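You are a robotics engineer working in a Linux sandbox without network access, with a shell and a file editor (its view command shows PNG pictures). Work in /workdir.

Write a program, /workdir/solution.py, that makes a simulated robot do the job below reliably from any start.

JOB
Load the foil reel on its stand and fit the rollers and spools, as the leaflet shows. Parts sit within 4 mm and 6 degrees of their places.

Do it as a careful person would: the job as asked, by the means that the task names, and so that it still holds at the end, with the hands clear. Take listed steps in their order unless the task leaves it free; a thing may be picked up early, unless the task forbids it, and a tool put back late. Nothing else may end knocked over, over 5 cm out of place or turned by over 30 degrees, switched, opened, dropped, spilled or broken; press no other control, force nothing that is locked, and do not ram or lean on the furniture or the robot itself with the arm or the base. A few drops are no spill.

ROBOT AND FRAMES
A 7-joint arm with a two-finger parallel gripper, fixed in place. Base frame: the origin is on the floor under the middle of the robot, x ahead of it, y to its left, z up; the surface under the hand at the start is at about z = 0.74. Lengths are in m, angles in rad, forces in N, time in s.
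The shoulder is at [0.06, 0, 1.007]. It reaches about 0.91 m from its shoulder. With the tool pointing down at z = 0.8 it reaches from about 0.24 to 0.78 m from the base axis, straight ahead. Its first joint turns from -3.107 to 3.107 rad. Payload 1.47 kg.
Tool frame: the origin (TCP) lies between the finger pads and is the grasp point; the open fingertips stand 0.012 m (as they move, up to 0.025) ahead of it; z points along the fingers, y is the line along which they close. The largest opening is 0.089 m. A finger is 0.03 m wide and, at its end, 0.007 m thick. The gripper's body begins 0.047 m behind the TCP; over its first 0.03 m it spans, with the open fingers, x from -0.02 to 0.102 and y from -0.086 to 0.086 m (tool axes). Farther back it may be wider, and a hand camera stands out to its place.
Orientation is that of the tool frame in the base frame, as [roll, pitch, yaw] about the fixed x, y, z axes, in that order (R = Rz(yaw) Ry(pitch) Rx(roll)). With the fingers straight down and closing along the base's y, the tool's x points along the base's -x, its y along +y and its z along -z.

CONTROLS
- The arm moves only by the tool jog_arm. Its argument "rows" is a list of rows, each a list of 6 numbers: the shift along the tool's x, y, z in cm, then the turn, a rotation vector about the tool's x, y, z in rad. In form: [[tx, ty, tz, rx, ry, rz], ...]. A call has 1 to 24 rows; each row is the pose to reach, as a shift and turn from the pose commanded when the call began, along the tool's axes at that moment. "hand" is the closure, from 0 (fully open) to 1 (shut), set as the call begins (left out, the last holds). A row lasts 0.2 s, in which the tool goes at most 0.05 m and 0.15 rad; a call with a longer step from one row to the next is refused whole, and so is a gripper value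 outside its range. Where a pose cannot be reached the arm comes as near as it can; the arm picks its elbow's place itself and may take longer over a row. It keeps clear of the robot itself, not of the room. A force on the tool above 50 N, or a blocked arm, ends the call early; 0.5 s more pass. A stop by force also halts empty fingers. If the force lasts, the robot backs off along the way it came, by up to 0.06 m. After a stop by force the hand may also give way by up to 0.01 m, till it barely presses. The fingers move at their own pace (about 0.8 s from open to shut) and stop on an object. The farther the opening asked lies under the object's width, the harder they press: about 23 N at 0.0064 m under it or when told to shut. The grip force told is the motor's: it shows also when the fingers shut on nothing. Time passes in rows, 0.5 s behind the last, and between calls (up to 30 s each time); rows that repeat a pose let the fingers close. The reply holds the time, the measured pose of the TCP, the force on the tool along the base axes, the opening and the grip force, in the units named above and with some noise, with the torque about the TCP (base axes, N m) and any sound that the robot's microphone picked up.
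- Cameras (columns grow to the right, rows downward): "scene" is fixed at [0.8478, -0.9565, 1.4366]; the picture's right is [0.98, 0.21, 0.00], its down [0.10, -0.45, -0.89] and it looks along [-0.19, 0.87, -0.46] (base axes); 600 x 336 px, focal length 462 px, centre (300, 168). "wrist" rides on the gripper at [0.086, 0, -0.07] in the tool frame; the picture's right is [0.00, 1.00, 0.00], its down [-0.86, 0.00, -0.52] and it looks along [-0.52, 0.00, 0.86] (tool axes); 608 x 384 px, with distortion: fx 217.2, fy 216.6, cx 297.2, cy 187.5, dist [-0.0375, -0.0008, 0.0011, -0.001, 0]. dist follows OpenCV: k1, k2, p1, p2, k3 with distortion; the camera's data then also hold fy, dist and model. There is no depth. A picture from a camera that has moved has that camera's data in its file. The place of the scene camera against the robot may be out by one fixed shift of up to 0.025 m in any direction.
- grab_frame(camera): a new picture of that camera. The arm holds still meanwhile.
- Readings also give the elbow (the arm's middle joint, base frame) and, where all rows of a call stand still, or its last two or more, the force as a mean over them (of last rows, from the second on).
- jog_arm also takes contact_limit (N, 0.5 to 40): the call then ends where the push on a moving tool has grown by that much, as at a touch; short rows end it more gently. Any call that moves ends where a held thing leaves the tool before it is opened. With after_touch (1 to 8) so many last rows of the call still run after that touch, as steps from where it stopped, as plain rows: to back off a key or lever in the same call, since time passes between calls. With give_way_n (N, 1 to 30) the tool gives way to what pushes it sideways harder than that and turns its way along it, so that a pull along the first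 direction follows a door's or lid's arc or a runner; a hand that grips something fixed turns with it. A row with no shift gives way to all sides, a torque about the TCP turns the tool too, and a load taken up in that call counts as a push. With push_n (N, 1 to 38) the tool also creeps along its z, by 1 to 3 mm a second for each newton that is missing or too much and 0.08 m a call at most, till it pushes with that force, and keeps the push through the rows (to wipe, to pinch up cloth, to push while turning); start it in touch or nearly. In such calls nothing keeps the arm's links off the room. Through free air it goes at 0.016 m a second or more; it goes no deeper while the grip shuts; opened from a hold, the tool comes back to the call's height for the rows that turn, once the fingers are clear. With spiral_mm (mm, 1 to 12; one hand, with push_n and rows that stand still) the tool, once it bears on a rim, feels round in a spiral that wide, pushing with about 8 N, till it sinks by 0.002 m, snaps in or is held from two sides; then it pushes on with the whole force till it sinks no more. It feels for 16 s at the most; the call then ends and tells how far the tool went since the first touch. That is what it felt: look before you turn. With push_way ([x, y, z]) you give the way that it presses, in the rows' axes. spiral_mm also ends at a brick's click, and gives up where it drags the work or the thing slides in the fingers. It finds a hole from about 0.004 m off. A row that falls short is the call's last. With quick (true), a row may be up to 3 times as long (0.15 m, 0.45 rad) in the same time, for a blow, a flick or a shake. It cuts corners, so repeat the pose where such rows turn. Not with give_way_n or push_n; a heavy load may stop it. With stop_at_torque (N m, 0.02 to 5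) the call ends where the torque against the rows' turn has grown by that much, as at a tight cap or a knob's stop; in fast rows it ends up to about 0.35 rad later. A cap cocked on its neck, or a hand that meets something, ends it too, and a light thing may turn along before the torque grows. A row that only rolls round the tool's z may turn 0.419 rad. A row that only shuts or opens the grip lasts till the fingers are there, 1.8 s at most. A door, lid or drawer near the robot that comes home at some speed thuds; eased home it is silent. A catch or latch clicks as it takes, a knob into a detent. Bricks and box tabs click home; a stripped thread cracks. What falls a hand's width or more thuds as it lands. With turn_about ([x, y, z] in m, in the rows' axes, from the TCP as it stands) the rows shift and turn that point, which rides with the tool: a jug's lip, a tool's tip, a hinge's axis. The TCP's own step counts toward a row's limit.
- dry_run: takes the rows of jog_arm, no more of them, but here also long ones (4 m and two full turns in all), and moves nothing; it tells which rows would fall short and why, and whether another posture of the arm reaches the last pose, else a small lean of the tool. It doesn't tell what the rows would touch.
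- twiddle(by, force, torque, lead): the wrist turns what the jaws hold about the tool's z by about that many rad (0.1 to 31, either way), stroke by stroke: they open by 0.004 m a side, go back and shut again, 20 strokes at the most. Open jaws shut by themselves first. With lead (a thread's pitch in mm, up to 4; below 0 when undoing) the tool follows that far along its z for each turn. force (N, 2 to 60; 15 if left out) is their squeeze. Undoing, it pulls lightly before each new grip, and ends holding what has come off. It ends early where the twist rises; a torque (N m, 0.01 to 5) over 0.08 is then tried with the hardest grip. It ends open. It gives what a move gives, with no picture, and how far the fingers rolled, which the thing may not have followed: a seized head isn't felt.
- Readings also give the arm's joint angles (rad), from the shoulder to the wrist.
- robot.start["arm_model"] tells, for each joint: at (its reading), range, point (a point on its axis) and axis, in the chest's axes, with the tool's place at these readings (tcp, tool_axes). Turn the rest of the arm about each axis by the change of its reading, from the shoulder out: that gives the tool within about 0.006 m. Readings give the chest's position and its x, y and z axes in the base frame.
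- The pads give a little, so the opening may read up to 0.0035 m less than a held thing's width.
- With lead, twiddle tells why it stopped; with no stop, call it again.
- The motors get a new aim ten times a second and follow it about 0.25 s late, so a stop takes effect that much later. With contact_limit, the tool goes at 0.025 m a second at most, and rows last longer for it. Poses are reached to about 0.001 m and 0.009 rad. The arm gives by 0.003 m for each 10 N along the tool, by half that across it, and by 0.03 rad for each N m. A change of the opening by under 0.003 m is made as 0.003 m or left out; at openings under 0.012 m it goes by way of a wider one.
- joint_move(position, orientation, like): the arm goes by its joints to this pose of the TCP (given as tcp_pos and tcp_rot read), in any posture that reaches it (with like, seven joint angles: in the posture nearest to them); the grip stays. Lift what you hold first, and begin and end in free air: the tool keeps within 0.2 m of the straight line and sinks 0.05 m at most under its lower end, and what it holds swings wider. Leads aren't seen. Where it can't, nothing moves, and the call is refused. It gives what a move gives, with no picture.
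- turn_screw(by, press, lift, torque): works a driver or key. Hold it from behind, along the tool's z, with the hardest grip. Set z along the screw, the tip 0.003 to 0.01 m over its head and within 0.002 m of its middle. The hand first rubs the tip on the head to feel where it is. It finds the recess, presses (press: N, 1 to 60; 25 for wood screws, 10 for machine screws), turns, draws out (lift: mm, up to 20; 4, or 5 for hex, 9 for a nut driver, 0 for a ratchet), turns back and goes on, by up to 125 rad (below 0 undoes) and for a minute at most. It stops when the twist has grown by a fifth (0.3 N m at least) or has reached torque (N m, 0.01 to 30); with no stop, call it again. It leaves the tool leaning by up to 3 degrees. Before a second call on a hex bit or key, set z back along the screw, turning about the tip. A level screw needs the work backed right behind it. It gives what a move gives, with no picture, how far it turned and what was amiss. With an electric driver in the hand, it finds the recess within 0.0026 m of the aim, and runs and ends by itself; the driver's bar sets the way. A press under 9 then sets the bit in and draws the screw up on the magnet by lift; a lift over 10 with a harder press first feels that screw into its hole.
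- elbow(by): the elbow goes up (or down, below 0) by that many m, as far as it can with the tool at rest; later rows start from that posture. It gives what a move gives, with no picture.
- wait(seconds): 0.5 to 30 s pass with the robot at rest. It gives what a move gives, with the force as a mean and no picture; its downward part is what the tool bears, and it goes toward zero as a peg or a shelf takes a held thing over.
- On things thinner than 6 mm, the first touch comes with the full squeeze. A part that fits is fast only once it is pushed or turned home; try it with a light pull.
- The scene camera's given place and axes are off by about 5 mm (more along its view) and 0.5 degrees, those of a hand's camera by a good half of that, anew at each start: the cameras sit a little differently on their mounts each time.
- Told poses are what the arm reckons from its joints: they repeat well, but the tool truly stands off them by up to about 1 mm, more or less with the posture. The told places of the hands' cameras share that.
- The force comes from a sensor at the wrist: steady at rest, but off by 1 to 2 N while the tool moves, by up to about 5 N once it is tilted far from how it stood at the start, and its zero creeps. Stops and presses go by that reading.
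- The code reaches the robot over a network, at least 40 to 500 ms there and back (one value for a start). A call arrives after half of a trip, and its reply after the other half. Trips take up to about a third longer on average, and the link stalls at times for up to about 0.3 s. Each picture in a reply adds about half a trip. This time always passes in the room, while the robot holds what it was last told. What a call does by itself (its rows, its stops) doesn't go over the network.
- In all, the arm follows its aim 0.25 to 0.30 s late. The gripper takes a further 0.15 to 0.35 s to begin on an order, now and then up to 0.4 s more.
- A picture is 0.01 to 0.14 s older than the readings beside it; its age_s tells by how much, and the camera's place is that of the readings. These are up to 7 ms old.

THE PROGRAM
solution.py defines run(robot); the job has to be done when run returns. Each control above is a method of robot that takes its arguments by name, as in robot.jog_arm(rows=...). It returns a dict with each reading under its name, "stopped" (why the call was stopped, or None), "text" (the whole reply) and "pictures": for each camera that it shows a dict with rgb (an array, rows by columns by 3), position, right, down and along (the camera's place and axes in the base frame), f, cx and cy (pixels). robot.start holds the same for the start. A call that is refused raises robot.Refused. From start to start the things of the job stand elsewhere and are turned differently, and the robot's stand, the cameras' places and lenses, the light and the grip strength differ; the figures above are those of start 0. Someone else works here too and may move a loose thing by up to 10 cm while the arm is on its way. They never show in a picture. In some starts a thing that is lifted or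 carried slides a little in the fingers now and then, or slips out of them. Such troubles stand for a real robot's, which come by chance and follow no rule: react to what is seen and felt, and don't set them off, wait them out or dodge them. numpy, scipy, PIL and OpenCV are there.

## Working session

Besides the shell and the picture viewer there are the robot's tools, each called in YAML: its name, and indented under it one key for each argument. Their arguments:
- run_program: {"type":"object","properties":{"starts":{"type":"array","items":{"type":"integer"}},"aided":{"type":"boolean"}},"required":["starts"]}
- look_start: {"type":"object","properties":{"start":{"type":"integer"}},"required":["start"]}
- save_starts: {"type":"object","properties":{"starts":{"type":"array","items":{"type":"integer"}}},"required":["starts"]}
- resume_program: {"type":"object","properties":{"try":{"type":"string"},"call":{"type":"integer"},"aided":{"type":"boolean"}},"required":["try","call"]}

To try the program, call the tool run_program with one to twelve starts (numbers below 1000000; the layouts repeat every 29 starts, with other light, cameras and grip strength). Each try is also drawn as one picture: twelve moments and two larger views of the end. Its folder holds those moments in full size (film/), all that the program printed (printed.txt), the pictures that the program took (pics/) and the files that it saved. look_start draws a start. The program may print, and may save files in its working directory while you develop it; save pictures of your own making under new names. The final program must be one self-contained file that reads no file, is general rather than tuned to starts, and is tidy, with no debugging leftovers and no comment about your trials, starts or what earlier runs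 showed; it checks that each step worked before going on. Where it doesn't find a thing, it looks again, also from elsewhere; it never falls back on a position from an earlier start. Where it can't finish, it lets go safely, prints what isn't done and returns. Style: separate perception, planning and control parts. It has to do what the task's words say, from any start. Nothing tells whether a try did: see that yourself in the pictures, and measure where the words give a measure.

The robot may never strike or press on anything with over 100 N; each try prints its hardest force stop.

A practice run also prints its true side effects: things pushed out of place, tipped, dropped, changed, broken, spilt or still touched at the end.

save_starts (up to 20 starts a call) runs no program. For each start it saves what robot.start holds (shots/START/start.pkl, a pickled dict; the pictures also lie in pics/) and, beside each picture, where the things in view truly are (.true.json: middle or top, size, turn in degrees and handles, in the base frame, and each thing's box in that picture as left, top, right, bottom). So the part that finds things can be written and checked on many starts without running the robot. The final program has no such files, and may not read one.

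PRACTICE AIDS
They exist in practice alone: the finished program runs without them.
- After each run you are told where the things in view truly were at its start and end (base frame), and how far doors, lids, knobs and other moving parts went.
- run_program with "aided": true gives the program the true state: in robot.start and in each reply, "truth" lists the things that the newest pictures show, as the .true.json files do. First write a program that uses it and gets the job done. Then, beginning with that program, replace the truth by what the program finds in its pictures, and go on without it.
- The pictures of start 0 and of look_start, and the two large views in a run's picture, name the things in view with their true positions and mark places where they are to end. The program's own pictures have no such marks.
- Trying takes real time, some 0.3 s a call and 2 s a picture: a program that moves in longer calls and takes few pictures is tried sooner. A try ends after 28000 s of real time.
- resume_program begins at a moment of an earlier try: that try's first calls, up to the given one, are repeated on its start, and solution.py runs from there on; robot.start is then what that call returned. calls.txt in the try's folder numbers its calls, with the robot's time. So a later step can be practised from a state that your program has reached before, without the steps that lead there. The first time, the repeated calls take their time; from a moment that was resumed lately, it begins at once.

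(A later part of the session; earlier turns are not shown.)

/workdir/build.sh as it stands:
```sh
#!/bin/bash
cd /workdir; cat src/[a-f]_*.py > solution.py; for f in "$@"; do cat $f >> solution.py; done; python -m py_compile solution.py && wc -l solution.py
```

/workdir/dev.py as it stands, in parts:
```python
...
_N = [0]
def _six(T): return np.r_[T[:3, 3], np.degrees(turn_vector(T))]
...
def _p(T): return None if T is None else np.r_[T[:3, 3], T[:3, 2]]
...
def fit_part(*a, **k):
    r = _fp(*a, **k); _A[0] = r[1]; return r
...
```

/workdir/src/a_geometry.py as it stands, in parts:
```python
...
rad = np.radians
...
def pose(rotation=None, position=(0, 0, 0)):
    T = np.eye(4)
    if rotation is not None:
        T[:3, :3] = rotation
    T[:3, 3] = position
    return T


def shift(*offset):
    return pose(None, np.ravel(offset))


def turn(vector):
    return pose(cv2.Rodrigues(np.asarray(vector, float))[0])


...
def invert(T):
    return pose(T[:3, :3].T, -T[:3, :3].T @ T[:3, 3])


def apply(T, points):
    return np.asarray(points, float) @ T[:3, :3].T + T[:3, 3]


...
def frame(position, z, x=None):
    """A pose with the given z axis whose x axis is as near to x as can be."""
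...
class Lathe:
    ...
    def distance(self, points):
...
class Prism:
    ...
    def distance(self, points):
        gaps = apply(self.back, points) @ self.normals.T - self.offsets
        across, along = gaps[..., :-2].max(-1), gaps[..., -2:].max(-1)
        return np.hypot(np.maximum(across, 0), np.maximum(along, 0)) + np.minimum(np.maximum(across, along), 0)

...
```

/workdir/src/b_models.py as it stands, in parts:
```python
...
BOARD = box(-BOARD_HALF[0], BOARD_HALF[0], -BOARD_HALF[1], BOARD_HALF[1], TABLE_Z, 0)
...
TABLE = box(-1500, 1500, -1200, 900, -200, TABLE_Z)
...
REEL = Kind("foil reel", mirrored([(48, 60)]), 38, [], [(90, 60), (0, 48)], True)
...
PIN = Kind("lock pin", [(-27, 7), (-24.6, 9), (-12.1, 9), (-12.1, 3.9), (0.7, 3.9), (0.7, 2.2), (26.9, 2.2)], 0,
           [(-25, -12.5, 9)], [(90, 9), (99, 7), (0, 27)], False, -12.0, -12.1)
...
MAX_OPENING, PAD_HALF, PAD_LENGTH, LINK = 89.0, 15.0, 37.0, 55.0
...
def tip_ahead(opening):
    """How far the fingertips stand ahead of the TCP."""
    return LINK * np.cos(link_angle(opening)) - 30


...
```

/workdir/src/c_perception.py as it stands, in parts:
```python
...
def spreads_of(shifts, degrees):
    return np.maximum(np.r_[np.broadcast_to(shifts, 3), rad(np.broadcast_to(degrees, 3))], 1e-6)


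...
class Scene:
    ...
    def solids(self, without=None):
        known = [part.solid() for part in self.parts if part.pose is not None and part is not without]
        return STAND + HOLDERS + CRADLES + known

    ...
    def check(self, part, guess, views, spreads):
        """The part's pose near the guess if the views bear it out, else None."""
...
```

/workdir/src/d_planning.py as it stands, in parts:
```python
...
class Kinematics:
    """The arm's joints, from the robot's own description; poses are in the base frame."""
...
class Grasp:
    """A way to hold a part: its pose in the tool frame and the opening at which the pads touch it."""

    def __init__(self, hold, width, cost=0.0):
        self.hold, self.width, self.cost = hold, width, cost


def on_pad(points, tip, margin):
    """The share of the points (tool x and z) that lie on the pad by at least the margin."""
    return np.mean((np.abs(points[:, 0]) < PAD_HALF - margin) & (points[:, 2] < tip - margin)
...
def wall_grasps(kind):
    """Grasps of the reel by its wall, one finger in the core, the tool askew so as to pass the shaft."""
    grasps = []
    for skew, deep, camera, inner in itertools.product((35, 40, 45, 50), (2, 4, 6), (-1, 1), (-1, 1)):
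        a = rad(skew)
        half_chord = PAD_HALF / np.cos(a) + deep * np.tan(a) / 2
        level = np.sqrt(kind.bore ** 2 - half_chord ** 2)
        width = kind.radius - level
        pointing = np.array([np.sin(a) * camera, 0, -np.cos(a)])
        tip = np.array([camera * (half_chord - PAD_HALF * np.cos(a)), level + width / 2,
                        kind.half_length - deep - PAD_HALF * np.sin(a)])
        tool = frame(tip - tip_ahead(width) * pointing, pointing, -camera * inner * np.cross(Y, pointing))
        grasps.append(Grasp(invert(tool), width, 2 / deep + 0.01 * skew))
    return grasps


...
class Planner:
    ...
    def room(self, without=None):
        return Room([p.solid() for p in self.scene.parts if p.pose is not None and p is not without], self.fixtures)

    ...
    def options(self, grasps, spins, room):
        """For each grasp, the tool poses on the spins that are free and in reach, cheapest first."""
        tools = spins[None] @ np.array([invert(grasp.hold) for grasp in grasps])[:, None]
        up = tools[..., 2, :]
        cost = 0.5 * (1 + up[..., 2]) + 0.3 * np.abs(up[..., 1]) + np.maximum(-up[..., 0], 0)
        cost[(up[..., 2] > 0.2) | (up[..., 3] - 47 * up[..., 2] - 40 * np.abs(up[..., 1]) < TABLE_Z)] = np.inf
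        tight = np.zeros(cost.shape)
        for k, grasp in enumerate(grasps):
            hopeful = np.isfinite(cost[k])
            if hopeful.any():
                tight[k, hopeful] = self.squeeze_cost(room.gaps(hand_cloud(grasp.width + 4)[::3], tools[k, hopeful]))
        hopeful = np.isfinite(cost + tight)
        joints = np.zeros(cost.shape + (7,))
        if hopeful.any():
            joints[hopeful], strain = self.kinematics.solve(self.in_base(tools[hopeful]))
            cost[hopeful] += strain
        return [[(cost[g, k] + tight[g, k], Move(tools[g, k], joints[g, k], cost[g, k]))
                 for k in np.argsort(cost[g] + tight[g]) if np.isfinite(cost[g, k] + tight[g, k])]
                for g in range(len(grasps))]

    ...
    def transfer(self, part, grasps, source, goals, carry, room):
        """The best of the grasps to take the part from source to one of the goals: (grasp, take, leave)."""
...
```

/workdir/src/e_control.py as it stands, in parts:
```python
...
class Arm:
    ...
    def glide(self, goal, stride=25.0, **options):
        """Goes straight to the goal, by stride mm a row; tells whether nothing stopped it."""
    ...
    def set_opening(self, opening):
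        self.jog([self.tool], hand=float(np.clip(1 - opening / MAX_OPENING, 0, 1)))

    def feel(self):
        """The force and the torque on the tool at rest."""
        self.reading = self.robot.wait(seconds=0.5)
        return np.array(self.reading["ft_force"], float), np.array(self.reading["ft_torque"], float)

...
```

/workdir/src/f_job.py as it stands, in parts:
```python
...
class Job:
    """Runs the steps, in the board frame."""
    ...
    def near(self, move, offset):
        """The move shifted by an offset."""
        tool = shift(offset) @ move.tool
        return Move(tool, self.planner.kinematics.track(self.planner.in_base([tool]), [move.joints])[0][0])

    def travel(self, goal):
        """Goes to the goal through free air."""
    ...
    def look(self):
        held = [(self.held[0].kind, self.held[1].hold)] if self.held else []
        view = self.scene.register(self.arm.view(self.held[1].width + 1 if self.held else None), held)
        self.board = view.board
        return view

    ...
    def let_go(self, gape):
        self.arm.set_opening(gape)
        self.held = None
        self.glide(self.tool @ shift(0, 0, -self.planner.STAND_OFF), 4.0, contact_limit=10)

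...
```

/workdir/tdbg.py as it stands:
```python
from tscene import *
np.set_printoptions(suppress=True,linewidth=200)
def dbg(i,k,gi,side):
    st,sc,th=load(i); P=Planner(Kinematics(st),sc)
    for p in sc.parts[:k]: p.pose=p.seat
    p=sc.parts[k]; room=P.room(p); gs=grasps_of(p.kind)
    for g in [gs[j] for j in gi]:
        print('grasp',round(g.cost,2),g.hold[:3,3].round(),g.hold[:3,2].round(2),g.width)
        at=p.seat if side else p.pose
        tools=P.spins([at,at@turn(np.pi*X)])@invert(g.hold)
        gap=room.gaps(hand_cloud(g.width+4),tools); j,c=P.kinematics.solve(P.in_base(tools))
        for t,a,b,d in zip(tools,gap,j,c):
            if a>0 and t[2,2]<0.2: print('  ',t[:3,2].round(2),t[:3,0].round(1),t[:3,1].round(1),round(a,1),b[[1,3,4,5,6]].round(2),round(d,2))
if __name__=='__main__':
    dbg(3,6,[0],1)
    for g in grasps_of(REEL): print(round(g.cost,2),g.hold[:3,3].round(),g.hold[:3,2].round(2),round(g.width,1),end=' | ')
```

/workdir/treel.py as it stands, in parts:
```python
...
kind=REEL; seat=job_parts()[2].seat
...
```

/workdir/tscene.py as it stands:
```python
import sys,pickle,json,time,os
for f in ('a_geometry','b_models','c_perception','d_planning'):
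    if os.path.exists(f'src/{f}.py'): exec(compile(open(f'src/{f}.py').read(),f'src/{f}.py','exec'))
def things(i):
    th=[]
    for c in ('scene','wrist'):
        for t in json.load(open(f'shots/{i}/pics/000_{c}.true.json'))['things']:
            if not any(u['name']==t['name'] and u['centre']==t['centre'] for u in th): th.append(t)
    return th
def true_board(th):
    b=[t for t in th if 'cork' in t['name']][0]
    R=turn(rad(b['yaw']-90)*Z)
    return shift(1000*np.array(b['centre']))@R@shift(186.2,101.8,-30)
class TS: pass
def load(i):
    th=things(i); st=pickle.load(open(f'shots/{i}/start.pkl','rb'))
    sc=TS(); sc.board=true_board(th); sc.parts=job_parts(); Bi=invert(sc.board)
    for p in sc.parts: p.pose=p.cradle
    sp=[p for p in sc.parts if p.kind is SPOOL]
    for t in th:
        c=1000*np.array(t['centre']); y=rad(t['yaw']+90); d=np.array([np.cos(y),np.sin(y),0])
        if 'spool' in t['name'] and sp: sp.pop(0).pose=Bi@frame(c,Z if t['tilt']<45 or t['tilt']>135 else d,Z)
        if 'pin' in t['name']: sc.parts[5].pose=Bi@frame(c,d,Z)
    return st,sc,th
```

resume_program:
  try: "008_start3"
  call: 116

```text
start 3: the program ran to its end; ended at 332 s after 40 calls; force stops 0; side effects: none; picture: runs/009_start3/film.png
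truly, at the start (base frame, m): cork brake disc middle [0.2, 0.364, 0.782], turned 45.0 degrees; core cone middle [0.3, 0.506, 0.806], turned 101.0 degrees; core cone middle [0.591, -0.004, 0.806], turned 169.0 degrees; narrow foil reel middle [0.207, 0.596, 0.812], turned 45.0 degrees; brass collar middle [0.513, 0.053, 0.771], turned 45.0 degrees; lock pin middle [0.754, 0.091, 0.761], turned -100.0 degrees; guide roller middle [0.131, 0.499, 0.763], turned -135.0 degrees; edge spool middle [0.515, 0.163, 0.767], turned -133.0 degrees; guide roller middle [0.085, 0.453, 0.763], turned -135.0 degrees; edge spool middle [0.482, 0.095, 0.767], turned -136.0 degrees
truly, at the end (base frame, m): core cone middle [0.41, 0.411, 0.846], turned 42.0 degrees; core cone middle [0.589, -0.005, 0.806], turned -140.0 degrees; narrow foil reel middle [0.212, 0.594, 0.812], turned 42.0 degrees; brass collar middle [0.513, 0.053, 0.771], turned 45.0 degrees; lock pin middle [0.755, 0.094, 0.761], turned -100.0 degrees; guide roller middle [0.131, 0.499, 0.763], turned -135.0 degrees; edge spool middle [0.515, 0.163, 0.767], turned -133.0 degrees; guide roller middle [0.085, 0.453, 0.763], turned -135.0 degrees; edge spool middle [0.481, 0.096, 0.767], turned -136.0 degrees; reel stand middle [0.396, 0.325, 0.816], turned -45.0 degrees; reel parts board middle [0.403, 0.304, 0.759], turned -45.0 degrees
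-0.06  0.    0.    0.  ] [-1.  -0.5  0.7] [-0.07  0.01  0.13] 27.6 21.1
lifted [ 23.28   0.58 -19.86  -0.09  -0.11   0.07] [-0.2 -0.3 -0.1] [-0.03  0.02  0.  ] 25.5 14.4
down [ 1.    0.78 -3.16 -0.44  0.52 -0.25] [ 0.2 -4.2  4. ] [ 0.25  0.01 -0.01] 27.6 17.3
open [ 1.53  0.78 -3.61 -0.42  0.52  0.11] [-0.4  0.   0.6] [-0.06 -0.06  0.01] 44.4 0.1
back [ -0.64   0.45 -50.48  -0.02   0.11   0.07] [-0.6  0.2  0.5] [-0.07 -0.06  0.01] 44.4 0.1
zero [ 0.    0.    0.    0.09 -0.   -0.07]
zero [ 0.    0.    0.    0.09 -0.   -0.07]
zero [ 0.    0.    0.    0.09 -0.   -0.07]
y 0.2 [ 0.    0.    0.    0.09 -0.   -0.07]
y 0.2 [ 0.    0.    0.    0.09 -0.   -0.07]
y 0.2 [ 1.03  0.5   1.07  0.09 -0.   -0.07]
y 0.2 [ 0.94  0.5   0.96  0.09 -0.   -0.07]
y 0.2 [ 0.9   0.57  0.91  0.09 -0.   -0.07]
y 0.2 [ 0.49  1.49  0.42 -0.06 -0.   -0.  ]
y 0.2 [ 0.53  1.41  0.48  0.02 -0.   -0.07]
y 0.2 [ 0.53  1.41  0.48  0.02 -0.   -0.07]
y -0.2 [ 0.53  1.41  0.48  0.02 -0.   -0.07]
y -0.2 [ 0.53  1.41  0.48  0.02 -0.   -0.07]
y -0.2 [ 0.53  1.41  0.48  0.02 -0.   -0.07]
y -0.2 [ 1.19  0.64  0.94  0.02 -0.   -0.07]
y -0.2 [ 1.14  0.57  0.89  0.02 -0.   -0.07]
y -0.2 [ 1.06  0.57  0.95  0.02 -0.   -0.07]
y -0.2 [ 1.06  0.57  0.95  0.02 -0.   -0.07]
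y -0.2 [ 0.35  0.14  0.26  0.02 -0.   -0.07]
x 1.0 [ 2.09 -0.42  0.46  0.02 -0.   -0.07]
   wait [ 2.   -0.28  0.35  0.02 -0.   -0.07] [-0.4  0.2  0.4] [-0.06 -0.03  0.03] 44.4 0.1
x 1.0 [ 2.93 -0.28 -0.25  0.    0.    0.  ]
   wait [ 2.93 -0.28 -0.25  0.09 -0.   -0.07] [-0.4  0.2  0.4] [-0.06 -0.04  0.02] 44.4 0.0
x -1.0 [ 2.06 -0.35  0.58  0.09 -0.   -0.07]
   wait [ 2.01 -0.28  0.53  0.09 -0.   -0.07] [-0.5  0.2  0.6] [-0.08 -0.05  0.02] 44.4 0.1
x -1.0 [ 0.23  0.35  0.27  0.09 -0.   -0.07]
   wait [ 0.4   0.35  0.31  0.09 -0.   -0.07] [-0.5  0.1  0.4] [-0.06 -0.04  0.02] 44.4 0.1
x 10 [11.18  0.07 -0.08  0.09 -0.   -0.07]
   wait [10.98 -0.   -0.    0.09 -0.   -0.07] [-0.5  0.2  0.4] [-0.06 -0.04  0.02] 44.4 0.1
x -10 [ 0.49 -0.21  0.42  0.09 -0.   -0.07]
   wait [ 0.61 -0.14  0.41  0.09 -0.   -0.07] [-0.5  0.2  0.6] [-0.08 -0.06  0.02] 44.4 0.0
time: 332.2
tcp_pos: [0.2396, 0.4994, 0.8503]
tcp_rot: [-3.141, -0.871, 2.358]
ft_force: [-0.5, 0.2, 0.6]
mean force: [-0.53, 0.24, 0.59]
ft_torque: [-0.08, -0.06, 0.02]
opening: 0.0444
grasp_force: 0.0
joint angles: [0.86, 0.358, 0.094, 2.103, 1.152, 0.93, -2.262]
elbow: [0.155, 0.1181, 1.263]
chest position: [0.0, -0.0002, 1.007]
chest axes: [[1.0, 0.0, 0.0], [0.0, 1.0, 0.0], [0.0, 0.0, 1.0]]
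```

```bash
cd /workdir; head -5 runs/009_start3/printed.txt; ls runs/009_start3; head -3 runs/009_start3/calls.txt; cat treel.py
```

```text
['arm_model', 'chest axes', 'chest position', 'elbow', 'ft_force', 'ft_torque', 'grasp_force', 'joint angles', 'mean force', 'opening', 'pictures', 'stopped', 'tcp_pos', 'tcp_rot', 'text', 'time']
/workdir/runs/009_start3 True
start [ 0.08  0.   -0.06  0.    0.    0.  ] [-1.  -0.5  0.7] [-0.07  0.01  0.13] 27.6 21.1
lifted [ 23.28   0.58 -19.86  -0.09  -0.11   0.07] [-0.2 -0.3 -0.1] [-0.03  0.02  0.  ] 25.5 14.4
down [ 1.    0.78 -3.16 -0.44  0.52 -0.25] [ 0.2 -4.2  4. ] [ 0.25  0.01 -0.01] 27.6 17.3
calls.txt
film
film.png
printed.txt
solution.py
1 4.9 s joint_move
2 6.9 s joint_move
3 7.4 s grab_frame
from tdbg import *
kind=REEL; seat=job_parts()[2].seat
shaft=[s for s in STAND[3:7] if s.reach>3]
def G(skew,deep):
    a=rad(skew); camera=inner=1
    half_chord = PAD_HALF / np.cos(a) + deep * np.tan(a) / 2 if deep>=0 else None
    if half_chord>36: return None
    level = np.sqrt(kind.bore ** 2 - half_chord ** 2); width = kind.radius - level
    pointing = np.array([np.sin(a) * camera, 0, -np.cos(a)])
    tip = np.array([camera * (half_chord - PAD_HALF * np.cos(a)), level + width / 2, kind.half_length - deep - PAD_HALF * np.sin(a)])
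    tool = frame(tip - tip_ahead(width) * pointing, pointing, -camera * inner * np.cross(Y, pointing))
    return Grasp(invert(tool),width)
for skew in (30,35,40,45,50,55,60):
    s=f'{skew}: '
    for deep in (0,2,4,6,8,12):
        g=G(skew,deep)
        if g is None: continue
        r=[]
        for sp in (0,5):
            c=hand_cloud(g.width+sp); P=apply(seat@invert(g.hold),c); d=np.min([x.distance(P) for x in shaft],0); r.append(d.min())
        own=kind.solid(g.hold).distance(c).min()
        s+=f' d{deep} w{g.width:.0f} {r[0]:.1f}/{r[1]:.1f} at{(c[d.argmin()]-[0,(g.width+5)/2*np.sign(c[d.argmin()][1]),tip_ahead(g.width+5)]).round().astype(int).tolist()} o{own:.1f}|'
    print(s)
```

```bash
cd /workdir; export OMP_NUM_THREADS=1 OPENBLAS_NUM_THREADS=1
python - <<'E'
p='src/d_planning.py'; s=open(p).read()
s=s.replace('''    """A way to hold a part: its pose in the tool frame and the opening at which the pads touch it."""

    def __init__(self, hold, width, cost=0.0):
        self.hold, self.width, self.cost = hold, width, cost
''','''    """A way to hold a part: its pose in the tool frame and the opening at which the pads touch it.

    An overhung part would swing round in the pads unless they are one above the other.
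    """

    def __init__(self, hold, width, cost=0.0, overhung=False):
        self.hold, self.width, self.cost, self.overhung = hold, width, cost, overhung
''')
s=s.replace("grasps.append(Grasp(invert(tool), width, 2 / deep + 0.01 * skew))","grasps.append(Grasp(invert(tool), width, 2 / deep + 0.01 * skew, overhung=True))")
s=s.replace('''        cost = 0.5 * (1 + up[..., 2]) + 0.3 * np.abs(up[..., 1]) + np.maximum(-up[..., 0], 0)
''','''        overhung, slant = np.array([[grasp.overhung] for grasp in grasps]), np.abs(up[..., 1])
        cost = np.where(overhung, 40 * (1 - slant), 0.5 * (1 + up[..., 2]) + 0.3 * slant) + np.maximum(-up[..., 0], 0)
        cost[overhung & (slant < 0.9)] = np.inf
''')
open(p,'w').write(s)
p='dev.py'; s=open(p).read()
s+='''
class _Count:
    def __init__(self, robot, n=0): self._r, self.n, self.start, self.Refused = robot, n, robot.start, robot.Refused
    def __getattr__(self, name):
        f = getattr(self._r, name)
        def call(**k):
            self.n += 1; return f(**k)
        return call
def _dump(job):
    s = job.scene
    _pk.dump(dict(board=s.board, mount=s.mount, white=s.white, now=job.board, kin=job.planner.kinematics.__dict__, n=job.robot.n, views=_N[0],
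                  parts=[{k: v for k, v in p.__dict__.items() if k != "kind"} for p in s.parts]), open(f"state{job.robot.n:03d}.pkl", "wb"))
def _restore(robot, path):
    d = _pk.load(open(path, "rb")); old = Kinematics.__init__
    Kinematics.__init__ = lambda self, start: self.__dict__.update(d["kin"])
    job = Job(_Count(robot, d["n"])); Kinematics.__init__ = old; s = job.scene
    s.board, s.mount, s.white, job.board, _N[0] = d["board"], d["mount"], d["white"], d["now"], d["views"]
    for p, q in zip(s.parts, d["parts"]): p.__dict__.update({k: q[k] for k in q if k not in ("run", "way", "cradle")})
    _pk.dump((s.board, s.mount, s.white), open("cal.pkl", "wb"))
    job.survey = lambda: None
    return job
_fit = Job.fit
def _fit2(self, part):
    print(f"-- call {self.robot.n} t={self.arm.reading['time']:.0f}: {part.kind.name}", flush=True); _dump(self); return _fit(self, part)
Job.fit = _fit2
def _job(robot):
    if robot.start["time"] > 1: return _restore(robot, open("/workdir/resume.txt").read().strip())
    return Job(_Count(robot))
def run(robot):
    _job(robot).run()
'''
open(p,'w').write(s)
E
cat > mkstate.py <<'E'
from tscene import *
st,ts,th=load(3); b,m,w=pickle.load(open('runs/008_start3/cal.pkl','rb'))
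ps=ts.parts
for p in ps[:2]: p.pose,p.seated=p.seat,True
pickle.dump(dict(board=b,mount=m,white=w,now=b,kin=Kinematics(st).__dict__,n=105,views=14,parts=[{k:v for k,v in p.__dict__.items() if k!='kind'} for p in ps]),open('runs/008_start3/state105.pkl','wb'))
E
python mkstate.py; echo /workdir/runs/008_start3/state105.pkl > resume.txt; python tplan.py -v 3 | grep -A3 " reel"; python treel.py | cut -c1-330
```

```text
  3 l reel  0.4s G0.9 [26.0, -46.0, 50.0][-0.6, 0.0, -0.8] | z[-0.82, 0.57, -0.0] x[-0.6, -0.8, 0.0] q[0.5, 2.3, 2.3, 1.4, 1.8] c0.5 g44 | z[-0.82, 0.56, -0.1] x[-0.6, -0.8, 0.1] q[0.5, 2.1, 1.6, 1.5, 2.3] c2.2 g34
    route l reel to 77 2 77
    route l reel carry 77 2 112
  3 e cone  0.3s G1.2 [-32.0, 0.0, 18.0][-1.0, 0.0, 0.0] | z[-0.0, 0.0, -1.0] x[1.0, 0.0, -0.0] q[0.5, 1.9, -0.0, 0.8, 0.7] c0.2 g52 | z[-0.0, 0.0, -1.0] x[1.0, 0.0, -0.0] q[0.4, 1.9, -0.0, 0.9, 1.4] c0.1 g45
    route e cone to 28 2 49
    route e cone carry 14 1 14
30:  d0 w26 2.1/0.7 at[13, 26, -49] o2.2| d2 w26 1.0/0.1 at[13, 26, -49] o2.0| d4 w27 0.3/-0.7 at[13, 26, -49] o2.2| d6 w27 -0.4/-1.3 at[13, 26, -49] o2.2| d8 w27 -1.0/-1.8 at[13, 26, -49] o2.0| d12 w28 -2.3/-3.3 at[13, 26, -49] o2.1|
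35:  d0 w27 3.7/2.7 at[13, 26, -49] o2.4| d2 w27 3.0/1.9 at[13, 26, -49] o2.2| d4 w28 2.0/1.1 at[13, 26, -49] o2.2| d6 w28 1.3/0.3 at[13, 26, -49] o2.0| d8 w28 0.6/-0.4 at[13, 26, -49] o2.0| d12 w29 -1.1/-2.1 at[13, 26, -49] o1.7|
40:  d0 w27 5.3/4.1 at[13, 22, -46] o1.8| d2 w28 4.2/3.0 at[13, 22, -46] o2.0| d4 w29 3.1/1.9 at[13, 22, -46] o2.3| d6 w29 2.2/1.0 at[13, 22, -46] o2.0| d8 w30 1.1/-0.1 at[13, 22, -46] o1.9| d12 w31 -0.9/-2.2 at[13, 22, -46] o2.0|
45:  d0 w28 5.8/4.6 at[13, 22, -46] o2.0| d2 w29 4.5/3.3 at[13, 22, -46] o1.9| d4 w30 3.2/2.1 at[13, 22, -46] o1.8| d6 w31 1.8/0.8 at[13, 22, -46] o1.7| d8 w32 0.5/-0.5 at[13, 22, -46] o2.2| d12 w33 -2.0/-2.8 at[13, 22, -46] o1.7|
50:  d0 w30 5.2/3.0 at[0, 14, -17] o1.8| d2 w31 3.7/2.0 at[-6, 15, -14] o1.7| d4 w32 2.1/0.8 at[13, 19, -42] o2.0| d6 w33 0.6/-0.8 at[13, 19, -42] o1.9| d8 w34 -1.0/-2.4 at[13, 18, -42] o1.7| d12 w37 -4.7/-6.0 at[13, 18, -42] o1.6|
55:  d0 w32 3.3/0.8 at[0, 14, -21] o1.8| d2 w34 1.2/-0.9 at[3, 15, -25] o2.0| d4 w35 -0.8/-2.2 at[0, 14, -24] o1.7| d6 w37 -3.1/-4.1 at[3, 14, -28] o1.7| d8 w39 -5.4/-6.3 at[13, 15, -39] o1.6| d12 w45 -9.6/-9.2 at[-9, 12, -25] o-0.3|
60:  d0 w37 -1.3/-3.8 at[-9, 15, -21] o2.0| d2 w39 -3.6/-6.0 at[-6, 14, -24] o1.7| d4 w42 -6.7/-9.0 at[-9, 15, -25] o1.0| d6 w46 -9.5/-9.3 at[14, 11, -40] o-1.2|
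```

```bash
cd /workdir; export OMP_NUM_THREADS=1 OPENBLAS_NUM_THREADS=1
cat > ex3.py <<'E'

def wall(skew, deep):
    out = []; kind = REEL
    for camera, inner in itertools.product((-1, 1), (-1, 1)):
        a = rad(skew)
        half_chord = PAD_HALF / np.cos(a) + deep * np.tan(a) / 2
        level = np.sqrt(kind.bore ** 2 - half_chord ** 2)
        width = kind.radius - level
        pointing = np.array([np.sin(a) * camera, 0, -np.cos(a)])
        tip = np.array([camera * (half_chord - PAD_HALF * np.cos(a)), level + width / 2, kind.half_length - deep - PAD_HALF * np.sin(a)])
        tool = frame(tip - tip_ahead(width) * pointing, pointing, -camera * inner * np.cross(Y, pointing))
        out.append(Grasp(invert(tool), width, 1, overhung=True))
    return out
def run(robot):
    job = _job(robot); part = job.scene.parts[2]; P = job.planner
    for skew, deep in ((40, 4), (35, 6), (30, 8), (25, 12)):
        plan = P.transfer(part, wall(skew, deep), part.pose, [shift(20 * X) @ part.seat, shift(20 * X) @ part.seat @ turn(np.pi * X)], 100 * X, P.room(part))
        print(skew, deep, plan is not None)
        if plan is None: continue
        grasp, take, leave = plan
        job.arm.set_opening(take.gape)
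        job.travel(job.near(take, -P.STAND_OFF * take.tool[:3, 2]))
        seen = job.scene.check(part, part.pose, [job.look()], spreads_of((4, 4, 0.7), (0.5, 1, 6)))
        tool, part.pose = seen @ invert(part.pose) @ take.tool, seen
        job.glide(shift(-P.STAND_OFF * tool[:3, 2]) @ tool)
        job.glide(tool, 3.0, contact_limit=6)
        print("open", job.arm.feel(), _six(invert(tool) @ job.tool))
        job.arm.set_opening(0); print("shut", job.arm.feel(), job.arm.opening, grasp.width)
        job.held = (part, grasp); at = job.tool; was, part.pose = part.pose, None
        job.glide(shift(25 * Z) @ at, 5)
        for k in range(2):
            print("up", job.arm.feel(), job.arm.opening)
            v = job.look(); g = v.tool @ grasp.hold
            r, a = fit_part([v], REEL, g, frame(v.tool[:3, 3], Z, X), spreads_of(3, 8), job.scene.solids(), (12, 9, 6, 4, 3, 2, 1.5), 0)
            print("   reel", _p(r), _p(g), a)
            if k == 0:
                for d in (40 * Z, 40 * Z - 30 * Y, 25 * Z): job.glide(shift(d) @ at, 30)
                job.arm.reading = robot.wait(seconds=10)
        job.glide(shift(1 * Z) @ at, 2, contact_limit=5); job.let_go(take.gape); part.pose = was
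E
./build.sh dev.py ex3.py
```

```text
1650 solution.py
```

resume_program:
  try: "008_start3"
  call: 105

```text
start 3: the program ran to its end; ended at 352 s after 45 calls; force stops 0; side effects: none; picture: runs/010_start3/film.png
truly, at the start (base frame, m): cork brake disc middle [0.2, 0.364, 0.782], turned 45.0 degrees; core cone middle [0.3, 0.506, 0.806], turned 101.0 degrees; core cone middle [0.591, -0.004, 0.806], turned 169.0 degrees; narrow foil reel middle [0.207, 0.596, 0.812], turned 45.0 degrees; brass collar middle [0.513, 0.053, 0.771], turned 45.0 degrees; lock pin middle [0.754, 0.091, 0.761], turned -100.0 degrees; guide roller middle [0.131, 0.499, 0.763], turned -135.0 degrees; edge spool middle [0.515, 0.163, 0.767], turned -133.0 degrees; guide roller middle [0.085, 0.453, 0.763], turned -135.0 degrees; edge spool middle [0.482, 0.095, 0.767], turned -136.0 degrees
truly, at the end (base frame, m): core cone middle [0.41, 0.41, 0.846], turned 44.0 degrees; core cone middle [0.589, -0.005, 0.806], turned -140.0 degrees; narrow foil reel middle [0.209, 0.594, 0.812], turned 44.0 degrees; brass collar middle [0.513, 0.053, 0.771], turned 45.0 degrees; lock pin middle [0.755, 0.094, 0.761], turned -100.0 degrees; guide roller middle [0.131, 0.499, 0.763], turned -135.0 degrees; edge spool middle [0.515, 0.163, 0.767], turned -133.0 degrees; guide roller middle [0.085, 0.453, 0.763], turned -135.0 degrees; edge spool middle [0.482, 0.096, 0.767], turned -135.0 degrees; reel stand middle [0.396, 0.325, 0.816], turned -45.0 degrees; reel parts board middle [0.403, 0.304, 0.759], turned -45.0 degrees
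40 4 True
    opening 44.5 -> 43.9 F=0.0
  view 15 t=270
    register d=[ 0.    0.01  0.   -0.    0.   -0.  ]
    check foil reel at=[-345.1    67.51   60.57    1.     -0.      0.  ] d=[ 0.3  -0.29  0.57] agree=0.79
open (array([-0.3, -0.2,  0.4]), array([-0.12, -0.01,  0.03])) [-0.01  0.56  0.14  0.1   0.41 -0.01]
    opening 0.0 -> 27.6 F=27.5
shut (array([-0.8, -0.3,  0.6]), array([0.08, 0.21, 0.05])) 27.599999999999998 28.503304970989003
up (array([-0.6, -0.1, -4.3]), array([-0.3 , -0.16, -0.02])) 27.599999999999998
  view 16 t=283
    register d=[ 0.    0.02  0.01 -0.    0.   -0.  ]
   reel [-345.48   67.8    84.35    1.     -0.      0.01] [-346.15   67.45   85.45    1.      0.01   -0.  ] 0.6796247832030526
up (array([-0.7, -0.1, -4.3]), array([-0.32, -0.17, -0.03])) 27.599999999999998
  view 17 t=299
    register d=[ 0.    0.01  0.01 -0.    0.   -0.  ]
   reel [-344.67   67.15   84.73    1.     -0.      0.01] [-345.38   66.63   85.9     1.      0.01   -0.01] 0.6887701043062325
    opening 44.5 -> 43.9 F=0.1
35 6 True
    opening 43.9 -> 43.9 F=0.0
  view 18 t=313
    register d=[-0.    0.01  0.   -0.    0.   -0.  ]
    check foil reel at=[-344.19   67.66   60.54    1.      0.      0.  ] d=[ 0.9   0.15 -0.03] agree=0.8
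open (array([-0.7,  0.1,  0.3]), array([-0.1 , -0.01, -0.03])) [ 0.29 -0.67 -0.63  0.4   0.08 -0.03]
    opening 0.0 -> 27.1 F=27.5
shut (array([-0.1, -0.9,  3.1]), array([0.06, 0.14, 0.  ])) 27.099999999999998 27.94784875943396
up (array([-0.6,  0.2, -4.5]), array([-0.28, -0.16, -0.02])) 27.099999999999998
  view 19 t=327
    register d=[ 0.    0.01  0.   -0.    0.   -0.  ]
   reel [-343.63   67.74   82.87    1.     -0.      0.02] [-343.78   66.93   84.05    1.      0.      0.01] 0.7193427035288227
up (array([-0.7,  0.2, -4.4]), array([-0.29, -0.16, -0.03])) 27.099999999999998
  view 20 t=343
    register d=[ 0.    0.02  0.01 -0.    0.   -0.  ]
   reel [-342.75   68.13   84.69    1.     -0.01    0.02] [-342.96   67.22   85.85    1.     -0.      0.  ] 0.6887470930574819
    opening 43.9 -> 43.7 F=0.0
30 8 False
25 12 False
```

```bash
cd /workdir; export OMP_NUM_THREADS=1 OPENBLAS_NUM_THREADS=1
python - <<'E'
p='src/d_planning.py'; s=open(p).read()
s=s.replace('''    An overhung part would swing round in the pads unless they are one above the other.
    """

    def __init__(self, hold, width, cost=0.0, overhung=False):
        self.hold, self.width, self.cost, self.overhung = hold, width, cost, overhung
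''','''    overhang leads from the pads to the middle of a part that is heavy enough to swing round between them.
    """

    def __init__(self, hold, width, cost=0.0, overhang=(0, 0, 0)):
        self.hold, self.width, self.cost, self.overhang = hold, width, cost, overhang
''')
s=s.replace("grasps.append(Grasp(invert(tool), width, 2 / deep + 0.01 * skew, overhung=True))",
 "hold = invert(tool)\n        grasps.append(Grasp(hold, width, 2 / deep + 0.03 * abs(skew - 40), hold[:3, 3] - (tip_ahead(width) - 7) * Z))")
s=s.replace('''        overhung, slant = np.array([[grasp.overhung] for grasp in grasps]), np.abs(up[..., 1])
        cost = np.where(overhung, 40 * (1 - slant), 0.5 * (1 + up[..., 2]) + 0.3 * slant) + np.maximum(-up[..., 0], 0)
        cost[overhung & (slant < 0.9)] = np.inf
''','''        lever = np.abs(np.cross(np.array([[grasp.overhang] for grasp in grasps]), up[..., :3])[..., 1])
        cost = 0.5 * (1 + up[..., 2]) + 0.3 * np.abs(up[..., 1]) + np.maximum(-up[..., 0], 0) + 0.02 * lever ** 2
        cost[lever > 14] = np.inf
''')
open(p,'w').write(s)
p='tscene.py'; s=open(p).read()
s=s.replace("if 'pin' in t['name']: sc.parts[5].pose=Bi@frame(c,d,Z)","""if 'pin' in t['name']:
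            tl=rad(t['tilt']); sc.parts[5].pose=Bi@frame(c,d*np.sin(tl)-Z*np.cos(tl),Z)""")
open(p,'w').write(s)
E
python - <<'E'
from tscene import *
for i in range(29):
    st,ts,th=load(i); p=ts.parts[5]; t=[t for t in th if 'pin' in t['name']]
    print(i, invert(ts.board)[:2,3].round(), None if p.pose is None else (p.pose[:3,3].round(), p.pose[:3,2].round(2), t[0]['tilt'], t[0]['yaw'], round(min(s.distance(apply(p.pose,PIN.cloud)).min() for s in (BOARD,TABLE)),1)))
E
```

```text
0 [-270. -549.] (array([216.,  57.,   9.]), array([ 0.95, -0.33, -0.  ]), 90, -154.0, np.float64(0.0))
1 [-120. -650.] (array([184.,   5.,   9.]), array([ 0.89, -0.45, -0.  ]), 90, -162.0, np.float64(-0.0))
2 [-270. -500.] (array([213., -47.,   9.]), array([ 0.34, -0.94, -0.  ]), 90, 155.0, np.float64(0.0))
3 [ -70. -501.] (array([399.,  97.,   9.]), array([ 0.82,  0.57, -0.  ]), 90, -100.0, np.float64(-0.0))
4 [-221. -500.] (array([312.,  52.,   9.]), array([ 0.33,  0.95, -0.  ]), 90, -64.0, np.float64(0.0))
5 [-120. -650.] (array([ 414., -101.,    9.]), array([-0.75,  0.66, -0.  ]), 90, 4.0, np.float64(-0.0))
6 [-171. -550.] (array([459.,  93.,  -5.]), array([-0.09, -0.98, -0.16]), 81, 130.0, np.float64(0.0))
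7 [-170. -600.] (array([162.,  45.,   9.]), array([ 0.05, -1.  , -0.  ]), 90, 138.0, np.float64(0.0))
8 [-170. -600.] (array([223.,  30.,   9.]), array([ 0.16,  0.99, -0.  ]), 90, -54.0, np.float64(0.0))
9 [-170. -500.] (array([473.,  27.,  -5.]), array([-0.14,  0.98, -0.16]), 81, -37.0, np.float64(0.0))
10 [-120. -650.] (array([439.,  -1.,   5.]), array([-0.64,  0.69,  0.34]), 110, -2.0, np.float64(-0.2))
11 [-171. -550.] (array([250., 148.,   9.]), array([ 0.69, -0.72, -0.  ]), 90, 179.0, np.float64(0.0))
12 [-170. -600.] (array([454.,  93.,  -3.]), array([-0.09, -1.  , -0.  ]), 90, 130.0, np.float64(0.0))
13 [-171. -550.] (array([194., -65.,   9.]), array([ 0.44,  0.9 , -0.  ]), 90, -71.0, np.float64(0.0))
14 [-171. -550.] (array([223., 144.,   9.]), array([-0.54, -0.84, -0.  ]), 90, 102.0, np.float64(0.0))
15 [-170. -600.] (array([339.,  66.,   9.]), array([ 0.34, -0.94, -0.  ]), 90, 155.0, np.float64(0.0))
16 [-220. -550.] (array([174.,  70.,   9.]), array([-0.45, -0.89, -0.  ]), 90, 108.0, np.float64(0.0))
17 [-120. -550.] (array([300.,   0.,   9.]), array([-0.5 ,  0.87, -0.  ]), 90, -15.0, np.float64(0.0))
18 [-120. -500.] (array([249., 152.,   9.]), array([-0.29,  0.96, -0.  ]), 90, -28.0, np.float64(0.0))
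19 [-120. -600.] (array([213.,  -6.,   9.]), array([ 0.66, -0.75, -0.  ]), 90, 176.0, np.float64(0.0))
20 [-120. -550.] (array([196.,  11.,   9.]), array([-0.95, -0.31, -0.  ]), 90, 63.0, np.float64(0.0))
21 [-220. -651.] (array([292.,  44.,   9.]), array([ 0.97,  0.24, -0.  ]), 90, -121.0, np.float64(0.0))
22 [-120. -550.] None
23 [-270. -500.] (array([151.,  63.,   9.]), array([ 0.1 , -0.99, -0.  ]), 90, 141.0, np.float64(0.0))
24 [-220. -600.] (array([161., -25.,   9.]), array([ 0.87, -0.5 , -0.  ]), 90, -165.0, np.float64(0.0))
25 [-170. -500.] (array([370.,  90.,   9.]), array([-0.96, -0.28, -0.  ]), 90, 61.0, np.float64(0.0))
26 [-170. -500.] (array([423.,  36.,   9.]), array([ 0.64,  0.77, -0.  ]), 90, -85.0, np.float64(0.0))
27 [-120. -500.] (array([462., -95.,  -5.]), array([ 0.17,  0.97, -0.16]), 81, -55.0, np.float64(0.0))
28 [-120. -600.] (array([448.,  88.,   2.]), array([ 0.7 , -0.55, -0.45]), 63, -173.0, np.float64(-0.5))
```

```bash
cd /workdir; export OMP_NUM_THREADS=1 OPENBLAS_NUM_THREADS=1
(timeout 550 python tplan.py $(seq 0 14) > /tmp/p1.txt 2>&1 &  timeout 550 python tplan.py $(seq 15 28) > /tmp/p2.txt 2>&1; wait); cat /tmp/p1.txt /tmp/p2.txt | cut -c1-260
```

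```text
layout 0: isc:2.7 one:1.3 eel:5.3 one:1.7 lar:1.2 pin:3.1 ler:3.0 ler:2.6 ool:3.6 ool:3.4 21s
layout 1: isc:2.7 one:1.4 eel:4.6 one:1.6 lar:1.2 [collar carry NOROUTE] pin:4.0 ler:3.0 ler:2.6 ool:3.3 ool:1.8 16s
layout 2: isc:2.7 one:1.3 eel:4.7 one:1.6 lar:1.2 pin:3.0 ler:3.0 ler:2.6 ool:2.5 ool:3.0 13s
layout 3: isc:2.7 one:1.3 eel:5.2 one:1.5 lar:1.2 pin:3.9 ler:3.1 ler:2.6 ool:1.7 ool:1.7 9s
layout 4: isc:2.7 one:1.3 eel:4.4 one:1.5 lar:1.2 pin:3.0 ler:3.0 ler:2.6 ool:4.8 ool:2.5 10s
layout 5: isc:2.7 one:1.4 eel:4.6 one:1.6 lar:1.2 [collar carry NOROUTE] pin:3.0 ler:3.0 ler:2.6 ool:1.7 ool:2.9 16s
  6 ck pin RELOC 27.1s NONE
layout 6: isc:2.7 one:1.3 eel:4.5 one:1.5 lar:1.2 ck pin:NONE ler:3.0 ler:2.6 ool:1.7 ool:3.2 38s
layout 7: isc:2.7 one:1.3 eel:4.5 one:1.5 lar:1.2 pin:3.0 ler:3.0 ler:2.6 ool:1.8 ool:3.1 14s
layout 8: isc:2.7 one:1.3 eel:4.5 one:1.5 lar:1.2 pin:3.2 ler:3.0 ler:2.6 ool:3.9 ool:1.7 8s
layout 9: isc:2.7 one:1.3 eel:4.5 one:1.5 lar:1.2 pin:3.5 ler:3.0 ler:2.6 ool:1.7 ool:1.7 8s
  10 ck pin RELOC 23.4s NONE
layout 10: isc:2.7 one:1.4 eel:4.6 one:1.6 lar:1.2 [collar carry NOROUTE] ck pin:NONE ler:3.0 ler:2.6 ool:1.7 ool:2.0 32s
  11 ck pin RELOC 4.0s G1.6 [12.0, 0.0, 21.0][1.0, 0.0, 0.0] | z[0.12, 0.12, -0.98] x[0.7, -0.7, -0.0] q[1.2, 0.7, -0.1, 1.0, 1.9] c1.1 g29 | z[-0.0, -0.0, -1.0] x[0.7, -0.7, 0.0] q[0.7, 1.6, -0.0, 0.8, 1.8] c0.0 g27
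layout 11: isc:2.7 one:1.3 eel:4.5 one:1.5 lar:1.2 pin:2.7 pin:3.0 ler:3.0 ler:2.6 ool:3.9 ool:1.7 13s
  12 ck pin RELOC 20.6s NONE
layout 12: isc:2.7 one:1.3 eel:4.5 one:1.5 lar:1.2 ck pin:NONE ler:3.0 ler:2.6 ool:1.7 ool:2.5 28s
  13 ck pin RELOC 3.5s G0.5 [12.0, 0.0, 18.0][1.0, 0.0, 0.0] | z[-0.0, 0.0, -1.0] x[0.4, 0.9, 0.0] q[0.5, 2.0, 0.0, 0.7, -0.2] c0.6 g34 | z[-0.0, 0.0, -1.0] x[-1.0, 0.0, 0.0] q[0.6, 1.8, 0.0, 0.8, -2.1] c0.6 g27
  13  spool RELOC 2.5s G2.8 [-12.0, 0.0, 10.0][0.5, 0.0, 0.9] | z[0.87, 0.02, -0.5] x[0.5, 0.0, 0.9] q[1.4, 0.7, -1.3, 0.8, 1.8] c1.2 g42 | z[-0.61, 0.61, -0.5] x[-0.4, 0.4, 0.9] q[0.8, 1.8, 1.2, 1.2, -2.5] c0.8 g35
layout 13: isc:2.7 one:1.3 eel:4.5 one:1.5 lar:1.2 pin:1.8 pin:3.0 ler:3.0 ler:2.6 ool:4.9 ool:4.4 ool:1.7 16s
  14 ck pin RELOC 3.7s G1.7 [-25.0, 0.0, 16.0][-1.0, 0.0, -0.3] | z[0.14, 0.22, -0.97] x[0.5, 0.8, 0.3] q[1.1, 1.0, -0.0, 0.8, 0.1] c0.4 g34 | z[-0.26, -0.0, -0.97] x[-1.0, 0.0, 0.3] q[0.8, 1.5, 0.2, 1.1, -2.3] c0.4 g27
  14  spool RELOC 2.8s G2.6 [-7.0, 0.0, 18.0][1.0, 0.0, 0.3] | z[0.26, 0.0, -0.97] x[1.0, 0.0, 0.3] q[1.1, 0.9, -0.2, 0.9, 0.8] c0.3 g42 | z[-0.26, 0.0, -0.97] x[-1.0, -0.0, 0.3] q[0.8, 1.4, 0.2, 1.1, -2.3] c0.1 g35
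layout 14: isc:2.7 one:1.3 eel:4.5 one:1.5 lar:1.2 pin:2.6 pin:3.0 ler:3.0 ler:2.6 ool:3.0 ool:4.4 ool:1.7 15s
  15 ck pin RELOC 4.3s G2.0 [-8.0, 0.0, 18.0][0.0, 1.0, 0.0] | z[0.32, 0.12, -0.94] x[0.9, 0.3, 0.3] q[1.2, 0.8, -0.3, 0.9, 0.8] c0.5 g70 | z[-0.0, 0.0, -1.0] x[0.7, -0.7, -0.0] q[1.0, 1.0, -0.0, 1.1, 1.8] c0.0 g63
layout 15: isc:2.7 one:1.3 eel:4.5 one:1.5 lar:1.2 pin:2.6 pin:4.1 ler:3.0 ler:2.6 ool:1.7 ool:1.7 17s
layout 16: isc:2.7 one:1.3 eel:4.5 one:1.5 lar:1.2 pin:3.0 ler:3.0 ler:2.6 ool:2.5 ool:1.7 20s
layout 17: isc:2.7 one:1.3 eel:4.7 one:1.5 lar:1.2 pin:3.2 ler:3.0 ler:2.6 ool:1.7 ool:2.5 9s
layout 18: isc:2.7 one:1.3 eel:4.8 one:1.5 lar:1.2 pin:3.2 ler:3.0 ler:2.6 ool:1.7 ool:3.7 10s
layout 19: isc:2.7 one:1.3 eel:4.7 one:1.5 lar:1.2 pin:3.0 ler:3.0 ler:2.6 ool:3.5 ool:1.7 10s
layout 20: isc:2.7 one:1.3 eel:4.7 one:1.5 lar:1.2 pin:4.3 ler:3.0 ler:2.6 ool:4.8 ool:1.7 10s
  21 l reel RELOC 7.7s NONE
  21 roller RELOC 3.8s NONE
layout 21: isc:2.7 one:1.4 l reel:NONE one:1.4 lar:1.3 pin:3.9 roller:NONE ler:2.4 ool:1.7 ool:1.7 19s
layout 22: isc:2.7 one:1.3 eel:4.7 one:1.5 lar:1.2 ler:3.0 ler:2.6 ool:1.7 ool:1.7 8s
layout 23: isc:2.7 one:1.3 eel:4.7 one:1.6 lar:1.2 pin:3.0 ler:3.0 ler:2.6 ool:2.9 ool:3.4 11s
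  24  spool RELOC 8.1s NONE
layout 24: isc:2.7 one:1.3 [e cone carry NOROUTE] eel:4.7 [l reel carry NOROUTE] one:1.6 lar:1.2 pin:3.0 ler:3.1 ler:2.6  spool:NONE ool:2.5 17s
  25 ck pin RELOC 2.2s G1.7 [-25.0, 0.0, 16.0][-1.0, 0.0, -0.3] | z[0.25, 0.07, -0.97] x[0.9, 0.3, 0.3] q[1.1, 0.9, -0.2, 0.9, 0.7] c0.4 g29 | z[-0.26, -0.0, -0.97] x[-1.0, 0.0, 0.3] q[0.6, 1.7, 0.3, 1.0, -2.3] c0.4 g27
layout 25: isc:2.7 one:1.3 eel:4.5 one:1.5 lar:1.2 pin:2.6 pin:3.2 ler:3.0 ler:2.6 ool:4.1 ool:2.5 13s
layout 26: isc:2.7 one:1.3 eel:4.5 one:1.5 lar:1.2 pin:4.7 ler:3.0 ler:2.6 ool:1.7 ool:1.7 10s
  27 ck pin RELOC 12.8s NONE
layout 27: isc:2.7 one:1.3 eel:4.8 one:1.5 lar:1.2 ck pin:NONE ler:3.0 ler:2.6 ool:1.8 ool:1.7 20s
  28 ck pin RELOC 25.6s NONE
layout 28: isc:2.7 one:1.3 eel:4.7 one:1.5 lar:1.2 ck pin:NONE ler:3.0 ler:2.6 ool:3.4 ool:1.7 34s
```

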